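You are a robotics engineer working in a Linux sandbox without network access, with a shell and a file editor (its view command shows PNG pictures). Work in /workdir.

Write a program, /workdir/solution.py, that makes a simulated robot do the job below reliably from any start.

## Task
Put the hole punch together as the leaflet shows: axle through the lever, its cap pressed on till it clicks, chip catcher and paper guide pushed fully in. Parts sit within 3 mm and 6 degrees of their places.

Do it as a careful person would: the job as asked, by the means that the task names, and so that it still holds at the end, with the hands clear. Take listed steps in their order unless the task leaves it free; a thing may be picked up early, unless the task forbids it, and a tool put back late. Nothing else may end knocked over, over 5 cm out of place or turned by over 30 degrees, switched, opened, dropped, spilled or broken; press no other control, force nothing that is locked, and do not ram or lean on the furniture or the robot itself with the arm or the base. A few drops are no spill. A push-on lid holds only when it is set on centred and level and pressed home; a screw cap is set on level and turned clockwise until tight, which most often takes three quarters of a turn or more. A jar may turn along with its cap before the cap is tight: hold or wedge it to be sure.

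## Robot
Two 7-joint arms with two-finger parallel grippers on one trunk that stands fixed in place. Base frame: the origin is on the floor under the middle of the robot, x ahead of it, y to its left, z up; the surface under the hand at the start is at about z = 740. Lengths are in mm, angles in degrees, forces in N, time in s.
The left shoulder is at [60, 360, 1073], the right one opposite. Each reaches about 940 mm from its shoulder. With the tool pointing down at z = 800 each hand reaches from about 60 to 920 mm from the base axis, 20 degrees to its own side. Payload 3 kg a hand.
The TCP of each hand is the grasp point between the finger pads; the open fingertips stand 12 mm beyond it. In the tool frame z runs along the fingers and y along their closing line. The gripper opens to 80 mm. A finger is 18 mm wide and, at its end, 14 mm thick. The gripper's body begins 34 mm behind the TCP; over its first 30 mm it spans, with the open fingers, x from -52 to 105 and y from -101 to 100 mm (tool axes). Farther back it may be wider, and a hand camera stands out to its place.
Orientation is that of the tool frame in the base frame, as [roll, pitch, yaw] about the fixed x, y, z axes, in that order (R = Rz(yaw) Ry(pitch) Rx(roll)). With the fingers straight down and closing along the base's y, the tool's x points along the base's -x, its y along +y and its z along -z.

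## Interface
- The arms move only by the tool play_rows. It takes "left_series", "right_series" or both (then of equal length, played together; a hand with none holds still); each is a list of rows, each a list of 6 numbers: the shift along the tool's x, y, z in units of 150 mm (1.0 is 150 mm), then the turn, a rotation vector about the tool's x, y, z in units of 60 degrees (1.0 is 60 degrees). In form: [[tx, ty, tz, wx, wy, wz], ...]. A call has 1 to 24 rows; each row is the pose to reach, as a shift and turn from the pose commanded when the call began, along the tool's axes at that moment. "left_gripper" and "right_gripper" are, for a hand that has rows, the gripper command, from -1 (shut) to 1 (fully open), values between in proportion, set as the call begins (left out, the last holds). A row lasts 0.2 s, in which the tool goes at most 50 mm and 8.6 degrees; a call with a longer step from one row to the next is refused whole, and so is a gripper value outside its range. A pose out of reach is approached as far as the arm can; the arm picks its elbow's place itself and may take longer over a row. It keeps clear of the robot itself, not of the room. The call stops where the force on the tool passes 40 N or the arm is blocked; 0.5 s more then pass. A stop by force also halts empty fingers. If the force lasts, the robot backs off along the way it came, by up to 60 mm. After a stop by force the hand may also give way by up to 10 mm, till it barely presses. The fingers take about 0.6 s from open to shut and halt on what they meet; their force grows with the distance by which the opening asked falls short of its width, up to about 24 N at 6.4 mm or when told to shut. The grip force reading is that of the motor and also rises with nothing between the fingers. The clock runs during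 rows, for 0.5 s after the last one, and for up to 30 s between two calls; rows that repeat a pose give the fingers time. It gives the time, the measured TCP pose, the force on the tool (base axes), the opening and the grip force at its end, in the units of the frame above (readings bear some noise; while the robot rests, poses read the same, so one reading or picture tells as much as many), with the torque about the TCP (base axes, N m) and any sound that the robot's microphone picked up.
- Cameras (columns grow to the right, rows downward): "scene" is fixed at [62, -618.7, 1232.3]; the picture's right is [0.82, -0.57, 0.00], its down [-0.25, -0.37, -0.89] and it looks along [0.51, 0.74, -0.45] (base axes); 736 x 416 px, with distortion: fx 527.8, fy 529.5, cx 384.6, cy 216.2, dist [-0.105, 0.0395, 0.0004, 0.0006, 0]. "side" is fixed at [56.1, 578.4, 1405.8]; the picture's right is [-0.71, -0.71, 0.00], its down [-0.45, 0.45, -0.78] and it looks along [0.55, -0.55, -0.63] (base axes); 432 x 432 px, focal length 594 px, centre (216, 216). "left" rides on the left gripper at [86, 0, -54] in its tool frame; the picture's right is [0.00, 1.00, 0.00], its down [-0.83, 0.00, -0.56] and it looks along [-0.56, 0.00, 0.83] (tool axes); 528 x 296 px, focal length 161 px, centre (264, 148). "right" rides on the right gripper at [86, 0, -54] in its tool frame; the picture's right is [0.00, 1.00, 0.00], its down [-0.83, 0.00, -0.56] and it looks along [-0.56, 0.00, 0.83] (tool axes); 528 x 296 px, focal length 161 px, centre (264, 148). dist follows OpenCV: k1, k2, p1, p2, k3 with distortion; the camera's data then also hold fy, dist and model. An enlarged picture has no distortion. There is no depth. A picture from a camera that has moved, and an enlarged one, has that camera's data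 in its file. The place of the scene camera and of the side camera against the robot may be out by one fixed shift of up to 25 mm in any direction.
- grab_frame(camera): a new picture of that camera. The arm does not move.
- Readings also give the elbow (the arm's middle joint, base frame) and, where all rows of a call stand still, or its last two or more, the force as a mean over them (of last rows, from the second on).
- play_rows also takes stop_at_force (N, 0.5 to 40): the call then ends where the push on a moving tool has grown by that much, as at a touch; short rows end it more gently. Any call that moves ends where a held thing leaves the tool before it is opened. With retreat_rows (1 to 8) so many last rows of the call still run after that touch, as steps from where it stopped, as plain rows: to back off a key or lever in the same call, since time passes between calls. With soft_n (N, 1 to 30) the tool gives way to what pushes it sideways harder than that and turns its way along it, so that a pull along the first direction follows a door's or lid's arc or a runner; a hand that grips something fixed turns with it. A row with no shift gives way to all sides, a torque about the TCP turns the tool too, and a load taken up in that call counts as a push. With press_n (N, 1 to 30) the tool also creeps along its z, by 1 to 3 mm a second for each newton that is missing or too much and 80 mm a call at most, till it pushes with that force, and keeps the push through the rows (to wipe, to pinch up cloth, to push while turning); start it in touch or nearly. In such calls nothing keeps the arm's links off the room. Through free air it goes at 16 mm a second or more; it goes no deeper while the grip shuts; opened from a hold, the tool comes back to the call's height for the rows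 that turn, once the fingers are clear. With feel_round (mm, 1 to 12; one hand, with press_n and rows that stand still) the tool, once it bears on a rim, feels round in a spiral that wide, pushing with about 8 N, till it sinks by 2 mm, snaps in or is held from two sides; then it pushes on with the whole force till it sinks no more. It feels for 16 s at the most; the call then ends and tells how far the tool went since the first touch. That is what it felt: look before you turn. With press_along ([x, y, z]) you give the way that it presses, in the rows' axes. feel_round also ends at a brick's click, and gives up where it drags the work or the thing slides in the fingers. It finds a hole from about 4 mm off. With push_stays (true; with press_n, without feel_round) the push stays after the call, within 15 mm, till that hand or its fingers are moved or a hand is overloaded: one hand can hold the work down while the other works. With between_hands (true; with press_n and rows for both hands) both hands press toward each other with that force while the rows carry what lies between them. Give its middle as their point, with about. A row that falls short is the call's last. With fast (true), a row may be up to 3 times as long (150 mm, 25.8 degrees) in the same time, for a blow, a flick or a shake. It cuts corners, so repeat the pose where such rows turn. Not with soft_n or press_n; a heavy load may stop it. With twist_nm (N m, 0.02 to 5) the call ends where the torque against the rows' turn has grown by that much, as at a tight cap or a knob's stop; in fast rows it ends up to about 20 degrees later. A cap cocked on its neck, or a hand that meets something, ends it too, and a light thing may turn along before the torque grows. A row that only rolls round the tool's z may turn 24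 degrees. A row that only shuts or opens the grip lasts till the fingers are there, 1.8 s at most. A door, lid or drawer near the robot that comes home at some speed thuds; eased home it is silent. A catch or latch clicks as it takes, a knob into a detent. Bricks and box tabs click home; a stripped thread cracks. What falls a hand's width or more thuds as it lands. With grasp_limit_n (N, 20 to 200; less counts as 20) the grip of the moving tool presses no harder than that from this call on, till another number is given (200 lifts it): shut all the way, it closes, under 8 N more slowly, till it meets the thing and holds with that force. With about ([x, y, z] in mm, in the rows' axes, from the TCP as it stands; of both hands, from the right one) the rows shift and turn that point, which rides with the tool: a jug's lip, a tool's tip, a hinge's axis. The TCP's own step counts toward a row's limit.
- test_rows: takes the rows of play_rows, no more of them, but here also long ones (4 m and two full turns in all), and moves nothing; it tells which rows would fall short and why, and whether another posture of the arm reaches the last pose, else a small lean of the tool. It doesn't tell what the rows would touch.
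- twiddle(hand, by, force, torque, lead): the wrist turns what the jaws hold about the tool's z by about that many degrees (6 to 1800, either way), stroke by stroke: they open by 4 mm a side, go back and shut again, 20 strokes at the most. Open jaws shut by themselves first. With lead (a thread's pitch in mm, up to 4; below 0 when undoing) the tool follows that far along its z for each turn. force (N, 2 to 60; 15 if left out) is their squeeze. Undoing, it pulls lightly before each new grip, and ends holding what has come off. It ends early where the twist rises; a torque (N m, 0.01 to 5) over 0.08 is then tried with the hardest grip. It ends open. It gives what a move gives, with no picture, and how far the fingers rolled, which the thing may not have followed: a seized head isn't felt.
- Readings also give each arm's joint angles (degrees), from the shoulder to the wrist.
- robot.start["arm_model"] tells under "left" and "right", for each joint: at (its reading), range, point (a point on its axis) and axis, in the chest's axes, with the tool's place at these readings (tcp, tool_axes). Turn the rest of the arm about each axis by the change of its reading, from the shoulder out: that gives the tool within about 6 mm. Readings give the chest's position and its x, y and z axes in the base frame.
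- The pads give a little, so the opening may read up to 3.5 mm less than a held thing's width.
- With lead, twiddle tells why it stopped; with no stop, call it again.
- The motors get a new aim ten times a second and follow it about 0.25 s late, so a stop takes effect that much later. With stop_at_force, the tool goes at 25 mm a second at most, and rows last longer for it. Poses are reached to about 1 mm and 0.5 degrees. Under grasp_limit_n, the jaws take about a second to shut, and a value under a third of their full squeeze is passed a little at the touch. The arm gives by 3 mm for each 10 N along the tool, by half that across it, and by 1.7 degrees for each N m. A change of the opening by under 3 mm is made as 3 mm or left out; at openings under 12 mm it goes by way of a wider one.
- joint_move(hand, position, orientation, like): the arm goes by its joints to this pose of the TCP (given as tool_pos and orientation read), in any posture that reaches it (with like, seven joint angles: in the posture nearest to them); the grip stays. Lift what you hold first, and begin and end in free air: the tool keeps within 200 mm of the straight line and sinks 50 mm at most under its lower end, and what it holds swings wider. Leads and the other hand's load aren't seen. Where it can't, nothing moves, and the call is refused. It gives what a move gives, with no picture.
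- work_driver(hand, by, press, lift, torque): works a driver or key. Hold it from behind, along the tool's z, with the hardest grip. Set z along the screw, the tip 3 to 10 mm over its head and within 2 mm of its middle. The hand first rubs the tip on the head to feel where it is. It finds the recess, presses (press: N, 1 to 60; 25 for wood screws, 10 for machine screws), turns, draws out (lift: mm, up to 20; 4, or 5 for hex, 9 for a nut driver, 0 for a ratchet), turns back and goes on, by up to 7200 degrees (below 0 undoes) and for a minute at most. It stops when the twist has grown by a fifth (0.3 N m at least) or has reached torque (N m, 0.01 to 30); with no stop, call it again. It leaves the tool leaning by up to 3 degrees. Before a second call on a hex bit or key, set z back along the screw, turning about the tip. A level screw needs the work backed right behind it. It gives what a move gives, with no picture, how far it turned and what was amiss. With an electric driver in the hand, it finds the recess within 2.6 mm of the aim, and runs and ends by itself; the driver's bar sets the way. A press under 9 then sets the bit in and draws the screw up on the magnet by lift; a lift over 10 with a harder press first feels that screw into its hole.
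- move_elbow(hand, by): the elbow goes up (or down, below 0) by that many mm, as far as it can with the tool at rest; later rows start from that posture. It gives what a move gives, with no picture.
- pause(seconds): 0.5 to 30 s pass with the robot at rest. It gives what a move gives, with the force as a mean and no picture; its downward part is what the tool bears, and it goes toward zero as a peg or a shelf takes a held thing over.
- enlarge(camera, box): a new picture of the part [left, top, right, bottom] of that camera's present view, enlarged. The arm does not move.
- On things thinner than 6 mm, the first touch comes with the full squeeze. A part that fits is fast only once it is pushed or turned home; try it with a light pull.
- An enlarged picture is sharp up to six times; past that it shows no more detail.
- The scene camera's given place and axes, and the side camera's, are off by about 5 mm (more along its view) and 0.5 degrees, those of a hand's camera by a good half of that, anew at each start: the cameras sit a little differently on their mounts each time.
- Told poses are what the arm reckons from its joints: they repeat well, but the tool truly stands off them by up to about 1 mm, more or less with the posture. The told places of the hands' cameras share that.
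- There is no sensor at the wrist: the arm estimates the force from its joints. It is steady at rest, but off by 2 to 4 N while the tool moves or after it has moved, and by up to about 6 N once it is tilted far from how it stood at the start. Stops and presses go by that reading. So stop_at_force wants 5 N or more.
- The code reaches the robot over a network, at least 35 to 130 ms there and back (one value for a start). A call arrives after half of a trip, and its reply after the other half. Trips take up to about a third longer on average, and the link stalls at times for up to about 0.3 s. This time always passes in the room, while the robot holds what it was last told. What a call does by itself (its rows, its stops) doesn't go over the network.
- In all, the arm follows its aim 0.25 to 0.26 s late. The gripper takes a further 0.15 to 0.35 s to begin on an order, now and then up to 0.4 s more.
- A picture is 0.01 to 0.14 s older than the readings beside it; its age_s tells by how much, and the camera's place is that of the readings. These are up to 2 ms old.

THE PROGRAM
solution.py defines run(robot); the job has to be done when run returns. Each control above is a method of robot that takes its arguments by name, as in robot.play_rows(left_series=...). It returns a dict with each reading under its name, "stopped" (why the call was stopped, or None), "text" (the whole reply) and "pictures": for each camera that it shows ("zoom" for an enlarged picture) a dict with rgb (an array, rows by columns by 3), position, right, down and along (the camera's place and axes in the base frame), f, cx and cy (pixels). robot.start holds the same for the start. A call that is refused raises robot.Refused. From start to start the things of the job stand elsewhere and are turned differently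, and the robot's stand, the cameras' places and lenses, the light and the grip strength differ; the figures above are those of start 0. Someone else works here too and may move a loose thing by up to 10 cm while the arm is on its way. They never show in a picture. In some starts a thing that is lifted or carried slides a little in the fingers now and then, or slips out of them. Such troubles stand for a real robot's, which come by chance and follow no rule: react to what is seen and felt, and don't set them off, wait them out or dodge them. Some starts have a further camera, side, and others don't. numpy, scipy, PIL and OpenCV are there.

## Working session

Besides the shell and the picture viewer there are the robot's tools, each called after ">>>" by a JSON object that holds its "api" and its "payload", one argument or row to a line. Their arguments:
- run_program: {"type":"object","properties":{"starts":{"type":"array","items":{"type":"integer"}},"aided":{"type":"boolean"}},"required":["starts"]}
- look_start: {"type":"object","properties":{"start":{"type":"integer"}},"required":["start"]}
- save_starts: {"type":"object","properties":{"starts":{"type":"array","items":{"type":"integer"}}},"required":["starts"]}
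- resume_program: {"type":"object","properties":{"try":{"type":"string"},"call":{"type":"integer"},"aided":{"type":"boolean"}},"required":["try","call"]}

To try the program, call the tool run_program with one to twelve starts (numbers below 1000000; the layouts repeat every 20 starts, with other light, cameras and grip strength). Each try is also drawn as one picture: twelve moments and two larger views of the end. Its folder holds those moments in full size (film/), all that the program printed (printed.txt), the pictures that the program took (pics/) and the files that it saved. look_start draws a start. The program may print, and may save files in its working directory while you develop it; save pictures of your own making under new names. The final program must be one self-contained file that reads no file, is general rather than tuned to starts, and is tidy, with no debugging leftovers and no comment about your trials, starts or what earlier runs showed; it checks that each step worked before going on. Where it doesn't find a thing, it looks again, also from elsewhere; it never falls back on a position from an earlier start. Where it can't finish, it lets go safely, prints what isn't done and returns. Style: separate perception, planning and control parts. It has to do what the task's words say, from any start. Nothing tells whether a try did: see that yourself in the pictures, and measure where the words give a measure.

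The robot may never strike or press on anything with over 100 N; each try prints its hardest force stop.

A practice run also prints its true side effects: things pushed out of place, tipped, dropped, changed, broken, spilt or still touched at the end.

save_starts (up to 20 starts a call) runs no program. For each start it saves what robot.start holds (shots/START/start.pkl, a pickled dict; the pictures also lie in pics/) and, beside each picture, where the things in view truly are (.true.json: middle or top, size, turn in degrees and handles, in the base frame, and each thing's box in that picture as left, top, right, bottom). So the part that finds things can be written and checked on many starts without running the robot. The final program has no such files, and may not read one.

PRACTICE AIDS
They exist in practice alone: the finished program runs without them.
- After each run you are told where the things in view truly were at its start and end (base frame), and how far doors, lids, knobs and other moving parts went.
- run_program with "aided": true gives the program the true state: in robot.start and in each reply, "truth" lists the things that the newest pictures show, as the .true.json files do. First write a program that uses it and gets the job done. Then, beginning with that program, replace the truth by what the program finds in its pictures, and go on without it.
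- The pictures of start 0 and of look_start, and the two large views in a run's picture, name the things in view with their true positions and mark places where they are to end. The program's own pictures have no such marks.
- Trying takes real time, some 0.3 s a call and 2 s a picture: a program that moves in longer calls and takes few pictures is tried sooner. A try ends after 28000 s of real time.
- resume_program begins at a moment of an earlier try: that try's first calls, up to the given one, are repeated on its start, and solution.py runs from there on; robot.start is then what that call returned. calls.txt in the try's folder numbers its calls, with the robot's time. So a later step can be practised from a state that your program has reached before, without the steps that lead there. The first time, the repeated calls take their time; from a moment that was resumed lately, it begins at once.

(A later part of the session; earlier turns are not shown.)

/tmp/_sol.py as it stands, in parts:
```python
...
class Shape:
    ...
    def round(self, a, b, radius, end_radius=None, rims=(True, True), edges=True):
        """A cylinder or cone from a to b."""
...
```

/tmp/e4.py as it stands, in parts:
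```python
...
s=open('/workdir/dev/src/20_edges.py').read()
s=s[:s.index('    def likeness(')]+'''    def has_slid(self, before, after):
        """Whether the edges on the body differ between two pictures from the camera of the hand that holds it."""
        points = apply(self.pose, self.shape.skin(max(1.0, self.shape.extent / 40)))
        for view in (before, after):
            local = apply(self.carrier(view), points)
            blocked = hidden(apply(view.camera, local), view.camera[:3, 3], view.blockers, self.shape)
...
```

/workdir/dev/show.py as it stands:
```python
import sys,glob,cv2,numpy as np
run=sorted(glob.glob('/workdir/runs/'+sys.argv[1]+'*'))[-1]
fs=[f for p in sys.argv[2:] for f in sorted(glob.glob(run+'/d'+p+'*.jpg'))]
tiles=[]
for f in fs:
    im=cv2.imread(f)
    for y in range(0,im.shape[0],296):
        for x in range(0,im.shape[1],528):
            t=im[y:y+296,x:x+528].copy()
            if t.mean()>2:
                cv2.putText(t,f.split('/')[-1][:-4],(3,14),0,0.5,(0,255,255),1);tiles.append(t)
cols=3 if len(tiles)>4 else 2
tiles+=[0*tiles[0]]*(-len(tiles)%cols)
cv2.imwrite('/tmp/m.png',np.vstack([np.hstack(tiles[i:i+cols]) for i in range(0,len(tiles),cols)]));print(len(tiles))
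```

```bash
cd /workdir/dev; cat src/34_grasps.py src/36_routes.py src/32_clearance.py
```

```text
# ======================================================================================================================
# Planning: grasps and transfers
# ======================================================================================================================

# The lines on which the pads can bear, the best first: a frame at the line's middle whose y is the closing line, the
# line's length, and the part's width there.
GRIPS = {
    "spring": [(pose((10, 0, 0)), 20, 13.7), (pose((10, 0, 0)) @ turn(Z, 90), 10, 20)],
    "pin": [(pose((43.1, 0, 0)), 9.8, 15.7)],
    "lever": [(pose((x, 0, z)) @ turn(Y, -15), 18, width) for x, z, width in ((67, 8.7, 34), (82, 12.6, 34), (116, 22.4, 36.6))],
    "axle": [(pose((140.2, 0, 0)), 14.3, 17.9)],
    "cap": [(pose((8.4, 0, 0)), 16.8, 17.8)],
    "catcher": [(pose((123, 0, 14)), 15.8, 30.4)],
    "guide": [(pose((137.4, 0, 15)), 12.8, 21.4)],
}
SLACK = 11.0
COST = operator.attrgetter("cost")


class Seat:
    """Where a part belongs on the frame, and how it gets there.

    It is lined up at each of the `stages`, distances from home of which at most two leave it clear of the frame, and
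    may be let go as far as `short` from home. `brace` is where the other hand's fingertips hold the frame against the
    push of `force` newtons, and their opening. `feints` (distance, x, y, roll) take it past one wall at a time.
    """

    def __init__(self, place, way, stages, hands=("left", "right"), short=0, brace=None, force=0, span=0, feints=()):
        self.pose, self.way, self.stages, self.hands = place, way, stages, hands
        self.short, self.brace, self.force, self.span, self.feints = short, brace, force, span, feints

    def mouth(self, side):
        """Where the part enters the frame; of a seat that spans the frame, the end on this side."""
        return self.before(self.stages[:2][-1])[:3, 3] + side * self.span * (Y - Z / 3)

    def before(self, distance):
        return shifted(self.pose, -distance * self.way)

    def path(self, start, end):
        """The poses by which a part goes from one distance to a smaller one."""
        return [shifted(self.before(distance), (x, y, 0)) @ turn(X, roll)
                for distance, x, y, roll in self.feints if start > distance > end] + [self.before(end)]

    def offsets(self, place):
        """How far a part at a pose on the frame is from home along the way, and how far beside the way."""
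        offset = (self.pose - place)[:3, 3]
        return offset @ self.way, np.linalg.norm(np.cross(offset, self.way))


PAST_CHEEKS = [(33, 0, -1.2, 4), (26.5, 0, -1.2, 4), (26.5, 0, 2.3, 4), (21, 0, 1.5, 0)]
INTO_CRADLE = [(9, -1.2, 0, 0), (4.3, -1.2, 0, 0), (4.3, 1.2, 0, 0), (1.5, 1.2, 0, 0)]
SEATS = {
    "spring": [Seat(pose((15, y, 44.6)) @ UPRIGHT, -Z, (20, 8, 0.5)) for y in (-40, 40)],
    "pin": [Seat(pose((15, y, 26.2)) @ UPRIGHT, -Z, (55, 43, 23, 0.5)) for y in (-40, 40)],
    "lever": [Seat(pose((57, 0, 79.1)) @ turn(Z, 180), -Z, (46, 34, 11, 0.3), span=50, feints=PAST_CHEEKS + INTO_CRADLE)],
    "axle": [Seat(pose((57, 72, 79.1)) @ turn(Z, -90), Y, (150, 138, 117), ("right",), 0, ((57, 61, 79), 18), 18)],
    "cap": [Seat(pose((57, 62, 78.6)) @ turn(Z, 90), -Y, (28,), ("left",), 0, ((57, -75.3, 79), 0), 30)],
    "catcher": [Seat(pose((15, 54.2, 4.4)) @ turn(Z, -90), Y, (132, 120, 101), ("right",), 45, ((6, 61, 15), 16), 27)],
    "guide": [Seat(pose((-43.4, -29.5, 4.4)) @ turn(Z, 90), -Y, (108, 96, 77), ("left",), 0, ((-45, -61, 15), 16), 27)],
}


def pad_insets(points):
    """How far points, given in the tool's frame, lie inside the rim of the finger pads."""
    return np.min([9 - np.abs(points[..., 0]), 12 - points[..., 2], points[..., 2] + 7], axis=0)


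class Grasps:
    """Grasps of a part that differ only by a shift: a tool pose in the part's frame, the shifts, and their costs."""

    SHIFTS = np.array([(x, 0, z) for x in range(-6, 11, 2) for z in range(11)], float)

    def __init__(self, kind, rank, angle, yaw):
        line, length, self.width = GRIPS[kind][rank]
        self.tool = line @ turn(Y, angle) @ hand_pose((0, 0, 0), yaw)
        self.shifts = self.SHIFTS * (1, 1, 1 if abs(angle) <= 90 else -1) @ line[:3, :3].T
        back, shifts = inverse(self.tool), (self.shifts @ self.tool[:3, :3])[:, None]
        self.contact = apply(line, np.outer(np.linspace(-0.5, 0.5, 21) * length, X))
        inset = pad_insets(apply(back, self.contact) - shifts)
        bearing = np.clip(inset / 4, 0, 1).mean(axis=1) * length
        self.costs = np.where(bearing > 2.5, 8 / np.maximum(bearing, 1), np.inf) - 0.01 * inset.max(axis=1) + 0.6 * rank
        skin = apply(back, SHAPES[kind].skin(7.0))
        for shape, margin in ((fingers_shape(round(self.width + 6)), 1), (SHAPES["palm"], 4), (SHAPES["camera"], 4)):
            near = skin[shape.distance(skin) < 20]
            if len(near):
                self.costs[shape.distance((near - shifts).reshape(-1, 3)).reshape(len(shifts), -1).min(axis=1) < margin] = np.inf


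@functools.cache
def grasps_of(kind):
    angles = np.arange(-90, 91, 11.25) if kind in ROUND else np.arange(-180, 180, 15)
    families = [Grasps(kind, rank, angle, yaw) for rank in range(len(GRIPS[kind])) for angle in angles for yaw in (0, 180)]
    return [family for family in families if np.isfinite(family.costs).any()]


def equivalents(kind, place):
    """The poses in which a part would look the same."""
    places = [levelled(kind, place) @ turn(X, spin) for spin in range(0, 360, 18)] if kind in ROUND else [place]
    return places + [end_for_end(kind, p) for p in places] * (kind == "spring")


def rate_holds(arm, terrain, kind, places, approach=STILL):
    """For every grasp, the cost of holding the part at the best of these places, and which place that is.

    The hand also has to fit at the places moved by each shift of the approach.
    """
    families = grasps_of(kind)
    table = np.full((len(places), len(families), len(Grasps.SHIFTS)), np.inf)
    least = np.full(len(families), np.inf)
    tools = np.array(places)[:, None] @ np.array([family.tool for family in families])
    chosen = np.argwhere((tools[..., 2, 2] < -0.35) & (np.abs(tools[..., 2, 1]) < 0.4))
    if len(chosen):
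        candidates = tools[tuple(chosen.T)]
        costs = reach_costs(arm, candidates, terrain) + 2 * np.abs(candidates[:, 2, 1])
        for (i, j), cost in zip(chosen[costs.argsort()], np.sort(costs)):
            if cost < least[j] + 0.1:
                usable = np.isfinite(families[j].costs)
                shifts = families[j].shifts[usable] @ places[i][:3, :3].T
                table[i, j, usable] = cost + np.max([terrain.hand_costs(
                    shifted(tools[i, j], back), families[j].width + SLACK, shifts) for back in approach], axis=0)
                least[j] = table[:, j].min()
    return table.min(axis=0), table.argmin(axis=0)


@dataclasses.dataclass
class Transfer:
    """How an arm takes a part from its origin to a goal, with the tool at `grasp` in the part's frame.

    The fingers meet the part at `width`, along the points of `contact`, and may turn it until they are at `narrowest`.
    """

    arm: object
    cost: float
    width: float
    narrowest: float
    grasp: np.ndarray
    origin: np.ndarray
    goal: np.ndarray = None
    seat: Seat = None
    short: float = 0.0
    contact: np.ndarray = None


def best_transfer(arm, kind, origins, goals, takes, gives, seat=None, short=0.0):
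    """An arm's best way of taking a part from one of its equivalent poses to one of several others."""
    families = grasps_of(kind)
    costs = np.array([family.costs for family in families]) + takes[0] + gives[0]
    best = np.unravel_index(costs.argmin(), costs.shape)
    family = families[best[0]]
    return Transfer(arm, costs[best], family.width, family.width - 4.5, shifted(family.tool, family.shifts[best[1]]),
                    origins[takes[1][best]], goals[gives[1][best]], seat, short, family.contact)


def pinches(points):
    """Where the fingers can close on a small part whose skin is given in the tool's axes: TCPs, width and costs."""
    for x in np.arange(points[:, 0].min(), points[:, 0].max() + 1, 4):
        band = points[np.abs(points[:, 0] - x) < 8]
        low, high = band[:, 1].min(), band[:, 1].max()
        contacts = np.array([band[np.abs(band[:, 1] - side) < 0.7].mean(axis=0) for side in (low, high)])
        skew = np.linalg.norm((contacts[0] - contacts[1])[::2]) / (high - low)
        inset = 9 - np.abs(contacts[:, 0] - x).max()
        depths = np.array([-2.0, 0, 1.5, 3, 5][0 if high - low > 13 and skew < 0.1 else 2:])
        if skew < 0.5 and high - low < 80 - SLACK:
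            tcps = np.array([(x, (low + high) / 2, contacts[:, 2].max() + depth - 12) for depth in depths])
            yield tcps, high - low, 5 * skew + 2 / inset + 1.2 * np.maximum(3 - depths, 0) ** 1.3 / 2


def plan_pinch(arms, terrain, thing):
    """A makeshift grasp that does for lifting a small part out of a tight place, or None."""
    skin = apply(thing.pose, thing.shape.skin(1.5))
    tools = np.array([hand_pose(thing.middle + 8 * Z, yaw, tilt) @ turn(X, roll)
                      for yaw in range(0, 360, 15) for tilt in (-40, -25, -12, 0, 12, 25, 40) for roll in (-14, 0, 14)])
    reach = np.array([reach_costs(arm, tools, terrain) for arm in arms]) + 4 * np.abs(tools[:, 2, 1])
    best, least = None, np.inf
    for i in reach.min(axis=0).argsort():
        rotation, effort = tools[i, :3, :3], reach[:, i].min()
        for tcps, width, costs in pinches(skin @ rotation) if effort < least else ():
            if effort + costs.min() < least:
                tcps = tcps @ rotation.T
                costs = effort + costs + terrain.hand_costs(pose(tcps[0], rotation), width + SLACK, tcps - tcps[0])
                if costs.min() < least:
                    least, grasp = costs.min(), inverse(thing.pose) @ pose(tcps[costs.argmin()], rotation)
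                    best = Transfer(arms[reach[:, i].argmin()], least, width, 2.0, grasp, thing.pose)
    return best


def resting_poses(scene, terrain, kind):
    """Free places at which a part can be put down to be gripped anew."""
    shape = SHAPES[kind]
    postures = [turn(Z, heading) for heading in range(0, 360, 45)] + [UPRIGHT] * (kind in ("spring", "cap"))
    for spot in terrain.flat_spots(shape.extent + 30, scene.board[:2, 3] * (1, 0.5) - (130, 0), 3):
        for posture in postures:
            yield scene.settle(kind, pose(spot) @ posture @ pose(-shape.middle), 10 * (kind in ("pin", "axle", "lever")))


def plan_transfer(scene, arms, thing, seats):
    """How to take a part to a free seat, or else to a place from which it can go there next."""
    kind, terrain = thing.kind, Terrain(scene, [thing])
    origins = equivalents(kind, thing.pose)
    takes = {arm: rate_holds(arm, terrain, kind, origins) for arm in arms}
    endings = []
    for seat, arm in itertools.product(seats, arms):
        for short in {seat.short, seat.short / 2, 0} if arm.hand in seat.hands else ():
            goals = equivalents(kind, scene.frame @ seat.before(short))
            approach = np.outer(np.arange(0, seat.stages[0] - short + 15, 16), -scene.frame[:3, :3] @ seat.way)
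            costs, which = rate_holds(arm, terrain, kind, goals, approach if seat.brace else STILL)
            endings.append((arm, goals, (costs + short / 100, which), seat, short))

    def onward(places, holds):
        return min((best_transfer(arm, kind, places, goals, holds[arm], *rest) for arm, goals, *rest in endings), key=COST)

    best = onward(origins, takes)
    least = best.cost - 2.5
    for place in resting_poses(scene, terrain, kind) if best.cost > 5 else ():
        places = equivalents(kind, place)
        holds = {arm: rate_holds(arm, terrain, kind, places) for arm in arms}
        first = min((best_transfer(arm, kind, origins, places, takes[arm], holds[arm]) for arm in arms), key=COST)
        cost = 0.5 * first.cost + onward(places, holds).cost
        if cost < least:
            best, least = first, cost
    if best.cost > 6 and kind in SMALL:
        best = min(best, plan_pinch(arms, terrain, thing) or best, key=COST)
    return best if np.isfinite(best.cost) else None


def plan_rest(scene, arm, kind):
    """The tool pose at which an arm can best put down what it holds."""
    terrain = Terrain(scene)
    places = [alike for place in resting_poses(scene, terrain, kind) for alike in equivalents(kind, place)]
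    tools = np.array(places) @ inverse(arm.load.pose)
    tools = tools[tools[:, 2, 2] < min(-0.35, tools[:, 2, 2].min() + 0.1)]
    costs = reach_costs(arm, tools, terrain) + 2 * np.abs(tools[:, 2, 1])
    costs += np.minimum([terrain.hand_costs(tool, arm.opening + SLACK)[0] for tool in tools], 10)
    return tools[costs.argmin()]


def tool_for(kind, grip, goal, tool):
    """The tool pose that brings a part, held at `grip`, to a goal; a round part spins as little as can be from `tool`."""
    if kind in ROUND:
        held = tool @ grip
        if kind == "spring" and held[:3, 0] @ goal[:3, 0] < 0:
            goal = end_for_end(kind, goal)
        swing = turn(np.cross(held[:3, 0], goal[:3, 0]), angle_between(held[:3, 0], goal[:3, 0]))
        goal = pose(goal[:3, 3], swing[:3, :3] @ held[:3, :3])
    return goal @ inverse(grip)


# ======================================================================================================================
# Planning: viewpoints, pushes and routes
# ======================================================================================================================

WRIST = np.array([0, 0, -215, 1.0])


def plan_views(arm, terrain, focus, subjects, blockers, taken, distances):
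    """The tool poses from which the arm's camera sees the subjects from a new direction, the best first.

    A subject is a shape, its pose, and how far beyond its edge nearest to the focus the others count. `taken` are
    earlier camera places.
    """
    tools = []
    for yaw, elevation, distance in itertools.product(range(0, 360, 20), (20, 35, 50, 65, 82), distances):
        tool = hand_pose((0, 0, 0), yaw, 48 - elevation)
        tools.append(shifted(tool, focus - apply(tool @ MOUNT, distance * unit((0, -0.14, 1)))))
    tools = np.array(tools)
    wrists, other_wrist = tools[:, :3] @ WRIST, arm.other.tool[:3] @ WRIST
    crossing = np.maximum(1 - arm.side * (wrists[:, 1] - other_wrist[1]) / 200, 0)
    for least_gap in (55, 35, 15):
        costs = 0.6 * reach_costs(arm, tools, terrain, arm.other.balls(), least_gap) + crossing ** 2
        if np.isfinite(costs).sum() >= 8:
            break
    for i in np.flatnonzero(np.isfinite(costs)):
        eye = apply(tools[i], MOUNT[:3, 3])
        costs[i] += terrain.hand_costs(shifted(tools[i], -15 * Z), arm.opening)[0]
        costs[i] += 0.6 * np.log(np.linalg.norm(eye - focus))
        for old in taken:
            costs[i] -= 0.8 * np.log(0.1 + np.sin(np.radians(angle_between(eye - focus, old - focus))) ** 2)
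        for subject in subjects if np.isfinite(costs[i]) else ():
            costs[i] -= np.log(0.01 + visibility(eye, focus, blockers, *subject))
    return tools[costs.argsort()[:np.isfinite(costs).sum()]]


def visibility(eye, focus, blockers, shape, place, radius):
    """The share of a shape's edges near the focus that is seen from the eye."""
    apart = np.linalg.norm(apply(place, shape.points) - focus, axis=1)
    near = np.flatnonzero(apart < apart.min() + radius)
    near, local = near[::len(near) // 90 + 1], apply(inverse(place), eye)
    points = shape.edge_points(local, near)
    seen = ~shape.hides(points, local) & ~hidden(apply(place, points), eye, blockers, shape)
    return np.mean(seen * np.linalg.norm(np.cross(shape.tangents[near], unit(points - local)), axis=1))


def plan_touch(arm, terrain, point, direction, opening, other_balls):
    """The tool pose whose fingertips bear on a point of an upright face, pushing along a level direction."""
    heading = np.degrees(np.arctan2(direction[1], direction[0]))
    tools = []
    for tilt, side, rise in itertools.product((20, 30, 40, 50, 60), (1, -1), (0, 3)):
        tool = hand_pose((0, 0, 0), heading + 90 - 90 * side, side * tilt)
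        tools.append(shifted(tool, point + rise * Z - apply(tool, (-9 * side, 0, 12))))
    costs = reach_costs(arm, np.array(tools), terrain, other_balls) + np.tile([0, 0.3], len(tools) // 2)
    costs += [terrain.hand_costs(shifted(tool, -4 * direction), opening)[0] for tool in tools]
    return tools[costs.argmin()] if np.isfinite(costs.min()) else None


def joint_route(arm, angles, target):
    """Poses that lead to the target by way of an even turn of all joints to these angles."""
    stops = [arm.tool, *arm.kinematics.forward(np.linspace(arm.angles, angles, 9)[1:-1])[0], target]
    return [step for start, end in zip(stops, stops[1:]) for step in between(start, end)]


def plan_route(arm, terrain, target, margin=25):
    """Poses that lead to the target: up, across at the least height that is clear, and down; None if there are none.

    The way keeps the margin from the other arm, or as much as its ends do, if need be by a bend to the arm's side.
    """
    goal = arm.kinematics.postures(target[None])[0][0]
    margin = min(margin, arm_gaps(arm, np.array([arm.angles, goal]), arm.other.balls(), terrain).min() - 3)
    (lean, yaw), (last_lean, last_yaw) = lean_and_yaw(arm.tool), lean_and_yaw(target)
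    swung = [lean_and_yaw(tool)[1] for tool in arm.kinematics.forward(np.linspace(arm.angles, goal, 12))[0]]
    last_yaw += 360 * round((np.unwrap([yaw] + swung, period=360)[-1] - last_yaw) / 360)
    start, end = arm.tool[:3, 3], target[:3, 3]
    outline = [terrain.PALM, fingers_shape(round(arm.opening)).skin(5.0)]
    outline = np.vstack(outline + ([apply(arm.load.pose, arm.load.shape.skin(7.0))] if arm.load else []))
    heights = np.arange(min(start[2], end[2]), 1250, 20)
    for bend, height in sorted(itertools.product((0, 70, 160), heights), key=sum):
        first, last = (np.r_[point[:2], max(point[2], height)] for point in (start, end))
        steps = max((np.linalg.norm(end - start) + np.pi * bend) / (34 if arm.load else 45),
                    (abs(last_yaw - yaw) + np.linalg.norm(last_lean - lean)) / 7)
        way = [pose(first + t * (last - first) + np.sin(np.pi * t) * bend * arm.side * Y)
               @ nudge(np.r_[0, 0, 0, lean + t * (last_lean - lean)]) @ hand_pose((0, 0, 0), yaw + t * (last_yaw - yaw))
               for t in np.linspace(0, 1, int(steps) + 2)]
        if any(terrain.room(apply(tool, outline) - 10 * Z)[0] < len(terrain.MARGINS) for tool in way):
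            continue
        poses = between(arm.tool, way[0], 30) + way[1:] + between(way[-1], target, 30)
        angles, reached = arm.kinematics.solve(np.array(poses), np.linspace(arm.angles, goal, len(poses)), 25)
        stretched = angles[:, 3].min() < min(arm.angles[3], goal[3], 38) - 3
        if reached.mean() > 0.85 and not stretched and arm_gaps(arm, angles, arm.other.balls(), terrain).min() > margin:
            return poses
    return None


# ======================================================================================================================
# Planning: clearance
# ======================================================================================================================

STILL = np.zeros((1, 3))


class Terrain:
    """The heights of everything on the table, also widened by several margins."""

    MARGINS = (1, 3, 7, 18)
    SIZE = np.array([1000, 1400])
    FINGER_COSTS = np.array([np.inf, 0.8, 0.25, 0, 0])
    PALM_COSTS = np.array([np.inf, np.inf, 0.8, 0.25, 0])
    PALM = np.vstack([SHAPES["palm"].skin(9.0), SHAPES["camera"].skin(7.0)])

    def __init__(self, scene, without=()):
        self.origin = np.round(scene.board[:2, 3] - self.SIZE / 2)
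        self.heights = np.full(self.SIZE, scene.table, np.float32)
        np.maximum.at(self.heights, self.cells(scene.clutter), scene.clutter[:, 2])
        self.heights = cv2.dilate(self.heights, np.ones((15, 15)))
        np.maximum.at(self.heights, self.cells(scene.bumps), scene.bumps[:, 2])
        for shape, place in scene.surroundings() + scene.solids(without):
            self.add(shape, place @ pose(-6 * X) if shape is SHAPES["leaflet"] else place)
        discs = [cv2.getStructuringElement(cv2.MORPH_ELLIPSE, (2 * margin + 1,) * 2) for margin in self.MARGINS]
        self.widened = np.dstack([cv2.dilate(self.heights, disc) for disc in discs])

    def cells(self, points):
        return tuple(np.moveaxis(np.clip(points[..., :2] - self.origin + 0.5, 0, self.SIZE - 1).astype(int), -1, 0))

    def add(self, shape, place):
        for planes, rings in zip(shape.planes @ inverse(place), shape.rings):
            rows, columns = (slice(c.min(), c.max() + 1) for c in self.cells(apply(place, np.vstack(rings))))
            x, y = np.ogrid[rows, columns]
            a, b, c, d = np.unique(planes, axis=0).T[..., None, None]
            c = np.where(np.abs(c) < 1e-4, 1e-4, c)
            levels = -(a * (x + self.origin[0]) + b * (y + self.origin[1]) + d) / c
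            top, bottom = np.where(c > 0, levels, np.inf).min(axis=0), np.where(c < 0, levels, -np.inf).max(axis=0)
            self.heights[rows, columns] = np.maximum(self.heights[rows, columns], np.where(top > bottom, top, 0))

    def room(self, points, shifts=STILL):
        """For each shift of the points, how many of the margins they keep from everything."""
        near = points[points[:, 2] + shifts[:, 2].min() < self.widened[self.cells(points)][:, -1]]
        moved = near + shifts[:, None]
        return (moved[..., 2:] > self.widened[self.cells(moved)]).all(axis=1).sum(axis=1)

    def hand_costs(self, tool, opening, shifts=STILL):
        """How tight it is for the hand at each shift of a pose; infinite where it would touch."""
        fingers = apply(tool, fingers_shape(round(opening)).skin(5.0))
        return (self.FINGER_COSTS[self.room(fingers - 1.2 * Z, shifts)]
                + self.PALM_COSTS[self.room(apply(tool, self.PALM) - 4 * Z, shifts)])

    def flat_spots(self, radius, near, count):
        """Places with nothing round them within the radius, the nearest to a point first."""
        steps = cv2.morphologyEx(self.heights, cv2.MORPH_GRADIENT, np.ones((3, 3))) > 0.3
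        free = cv2.distanceTransform((~steps).astype(np.uint8), cv2.DIST_L2, 5)[::10, ::10]
        spots = np.argwhere(free > radius) * 10 + self.origin
        for _ in range(count):
            spot = spots[np.linalg.norm(spots - near, axis=1).argmin()]
            yield np.r_[spot, self.heights[self.cells(spot)]]
            spots = spots[np.linalg.norm(spots - spot, axis=1) > 80]


def arm_gaps(arm, angles, other_balls, terrain):
    """For each posture, how far the arm keeps from the other arm's balls and its forearm from the things."""
    (balls, radii), (others, other_radii) = arm.kinematics.balls(angles, arm.load), other_balls
    apart = np.linalg.norm(balls[:, :, None] - others.reshape(-1, 3), axis=3)
    apart -= radii[:, None] + np.tile(other_radii, len(others))
    links = len(Kinematics.ARM_BALLS)
    rims = balls[:, :links, None] + radii[:links, None, None] * np.array([-Z, X - 0.5 * Z, Y - 0.5 * Z, -Y - 0.5 * Z])
    above = rims[..., 2] - terrain.widened[terrain.cells(rims)][..., -1]
    return np.minimum(apart.min(axis=(1, 2)), above.min(axis=(1, 2)))


def reach_costs(arm, tools, terrain, other_balls=None, least_gap=12):
    """How awkward each tool pose is for the arm; the other arm is parked unless its balls are given."""
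    angles, strain = arm.kinematics.postures(tools)
    gaps = arm_gaps(arm, angles, other_balls or arm.other.kinematics.balls(arm.other.parked), terrain)
    leans = np.degrees(np.arccos(np.clip(-tools[:, 2, 2], -1, 1)))
    crowding = np.where(gaps < least_gap, np.inf, 3 * np.maximum(1 - gaps / (least_gap + 70), 0) ** 2)
    return strain + crowding + 0.5 * (leans / 60) ** 2
```

```bash
cd /workdir/dev; for r in ../runs/023*; do echo $r; grep "slid\|measure\|plan " $r/trace.txt | awk '/plan /{k=$3} /slid/{s=$3} /measure/{print $1,k,s,$0}' | sed 's/  */ /g; s/\[ /[/g; s/\[[0-9|]*\] measure dframe//' | python3 -c "
import sys,re
for l in sys.stdin:
    m=re.findall(r'\[([-0-9. e]+)\]',l)
    v=[[float(x) for x in s.split()] for s in m]
    if max(abs(x) for x in v[1])>1 or ' True' in l: print(l.split()[0:3],'dload',[round(x,1) for x in v[1]])
"; done; python3 show.py 023_start120 487 565 674; ./tf 023_start120 474 620 | grep -v search_at
```

```text
../runs/023_start116
['[63|199]', 'spring', 'False'] dload [-1.1, -0.0, 0.1, 0.0, 0.0, 0.0]
['[112|327]', 'spring', 'False'] dload [0.0, -0.0, -1.4, 0.0, 0.1, -0.0]
['[212|553]', 'pin', 'True'] dload [0.4, -0.1, -1.0, -0.1, 0.1, -0.4]
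['[270|664]', 'lever', 'False'] dload [-0.1, 0.0, 1.0, -0.3, -0.5, 0.3]
['[319|751]', 'lever', 'False'] dload [-0.1, 0.1, 0.2, 0.1, -1.1, -0.1]
['[355|835]', 'axle', 'False'] dload [1.6, -0.0, -1.3, 0.0, -0.0, 0.0]
['[364|847]', 'axle', 'False'] dload [-3.9, 0.0, 1.9, -0.0, -0.8, -0.0]
['[437|1078]', 'cap', 'True'] dload [0.5, 0.1, -2.2, -0.1, -0.1, -0.1]
['[483|1233]', 'catcher', 'True'] dload [4.3, -0.2, -3.3, -0.4, -9.6, -0.2]
['[577|1500]', 'catcher', 'False'] dload [0.0, 0.0, -0.2, 1.3, 0.7, -0.1]
['[683|1785]', 'guide', 'False'] dload [-0.6, 0.0, 1.5, 0.3, -0.8, 0.2]
../runs/023_start119
['[147|406]', 'spring', 'False'] dload [-0.1, 0.0, -1.2, 0.0, -0.1, 0.0]
['[197|518]', 'pin', 'True'] dload [0.5, 0.0, -1.6, -0.2, 0.1, -0.3]
['[336|780]', 'lever', 'False'] dload [-1.2, 0.1, 0.1, -0.2, 0.1, -0.1]
['[423|944]', 'axle', 'False'] dload [2.5, 0.1, -2.9, 0.2, 0.1, 1.1]
['[478|1112]', 'cap', 'False'] dload [1.2, 0.1, -1.2, -0.1, 0.1, -0.0]
['[615|1493]', 'guide', 'False'] dload [1.4, -0.0, -2.5, -0.6, 0.7, 0.6]
../runs/023_start120
['[110|323]', 'spring', 'False'] dload [1.1, 0.0, -0.2, -0.0, -0.1, 0.0]
['[382|917]', 'axle', 'False'] dload [0.6, 0.0, -1.8, -0.0, 0.7, -0.6]
['[391|930]', 'axle', 'False'] dload [-2.7, -0.2, 1.2, 0.1, 0.4, -0.1]
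['[400|944]', 'axle', 'False'] dload [4.6, -0.0, -2.5, -0.0, 2.1, 0.1]
['[411|980]', 'axle', 'False'] dload [-1.7, 0.1, 0.8, 0.0, -1.8, 0.2]
['[418|990]', 'axle', 'False'] dload [-2.5, -0.0, -4.5, -0.1, 5.1, -0.1]
['[427|1012]', 'axle', 'False'] dload [1.9, -0.2, 5.7, 0.0, -8.3, -0.2]
['[438|1047]', 'axle', 'False'] dload [-0.6, 0.0, -0.8, 0.0, 8.5, 0.0]
['[444|1056]', 'axle', 'False'] dload [-4.8, -0.7, -6.4, -0.8, -2.1, -0.4]
../runs/023_start122
['[63|192]', 'spring', 'False'] dload [1.2, 0.0, -1.3, -0.0, -0.1, 0.0]
['[162|435]', 'pin', 'False'] dload [-0.3, -0.0, 0.1, 0.6, 2.7, -0.6]
['[275|671]', 'lever', 'False'] dload [-1.1, -0.1, 0.2, -0.5, -0.3, -0.3]
['[432|1063]', 'cap', 'True'] dload [2.0, 0.0, -1.7, -0.0, -0.0, -0.2]
['[477|1189]', 'catcher', 'False'] dload [-1.0, 0.2, 2.1, -3.3, 3.4, -2.1]
['[486|1202]', 'catcher', 'False'] dload [2.6, -0.8, -0.7, -1.4, 5.5, -0.4]
['[501|1250]', 'catcher', 'False'] dload [-3.2, 0.3, 1.1, 3.1, 0.6, 2.3]
['[596|1593]', 'guide', 'False'] dload [0.1, -0.0, 1.0, 0.4, -2.2, 0.2]
['[605|1607]', 'guide', 'False'] dload [0.6, 0.2, -0.3, 0.3, -1.6, 0.4]
6
[474|1125] survey [635.46 44.32 747.76 0. 0. 5.14] catcher[424 -195 757] 0.46 guide[475 296 762] 0.51 axle[396 110 749] 0.28 cap[579 -217 761] 0.37
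[505|1212] survey [635.43 44.26 747.76 0. 0. 5.12] catcher[424 -195 758] 0.46 guide[476 296 762] 0.52 cap[580 -219 762] 0.51
[512|1240] SETBACK the axle is not on its seat
[556|1339] MISS left [1.95 -2.15 -1.93 0.29 -0.1 0.3] [-2.2 1.4 -0.5] q[40 33 -14 95 11 55 22] d[-14 9 -5] gap 346
```

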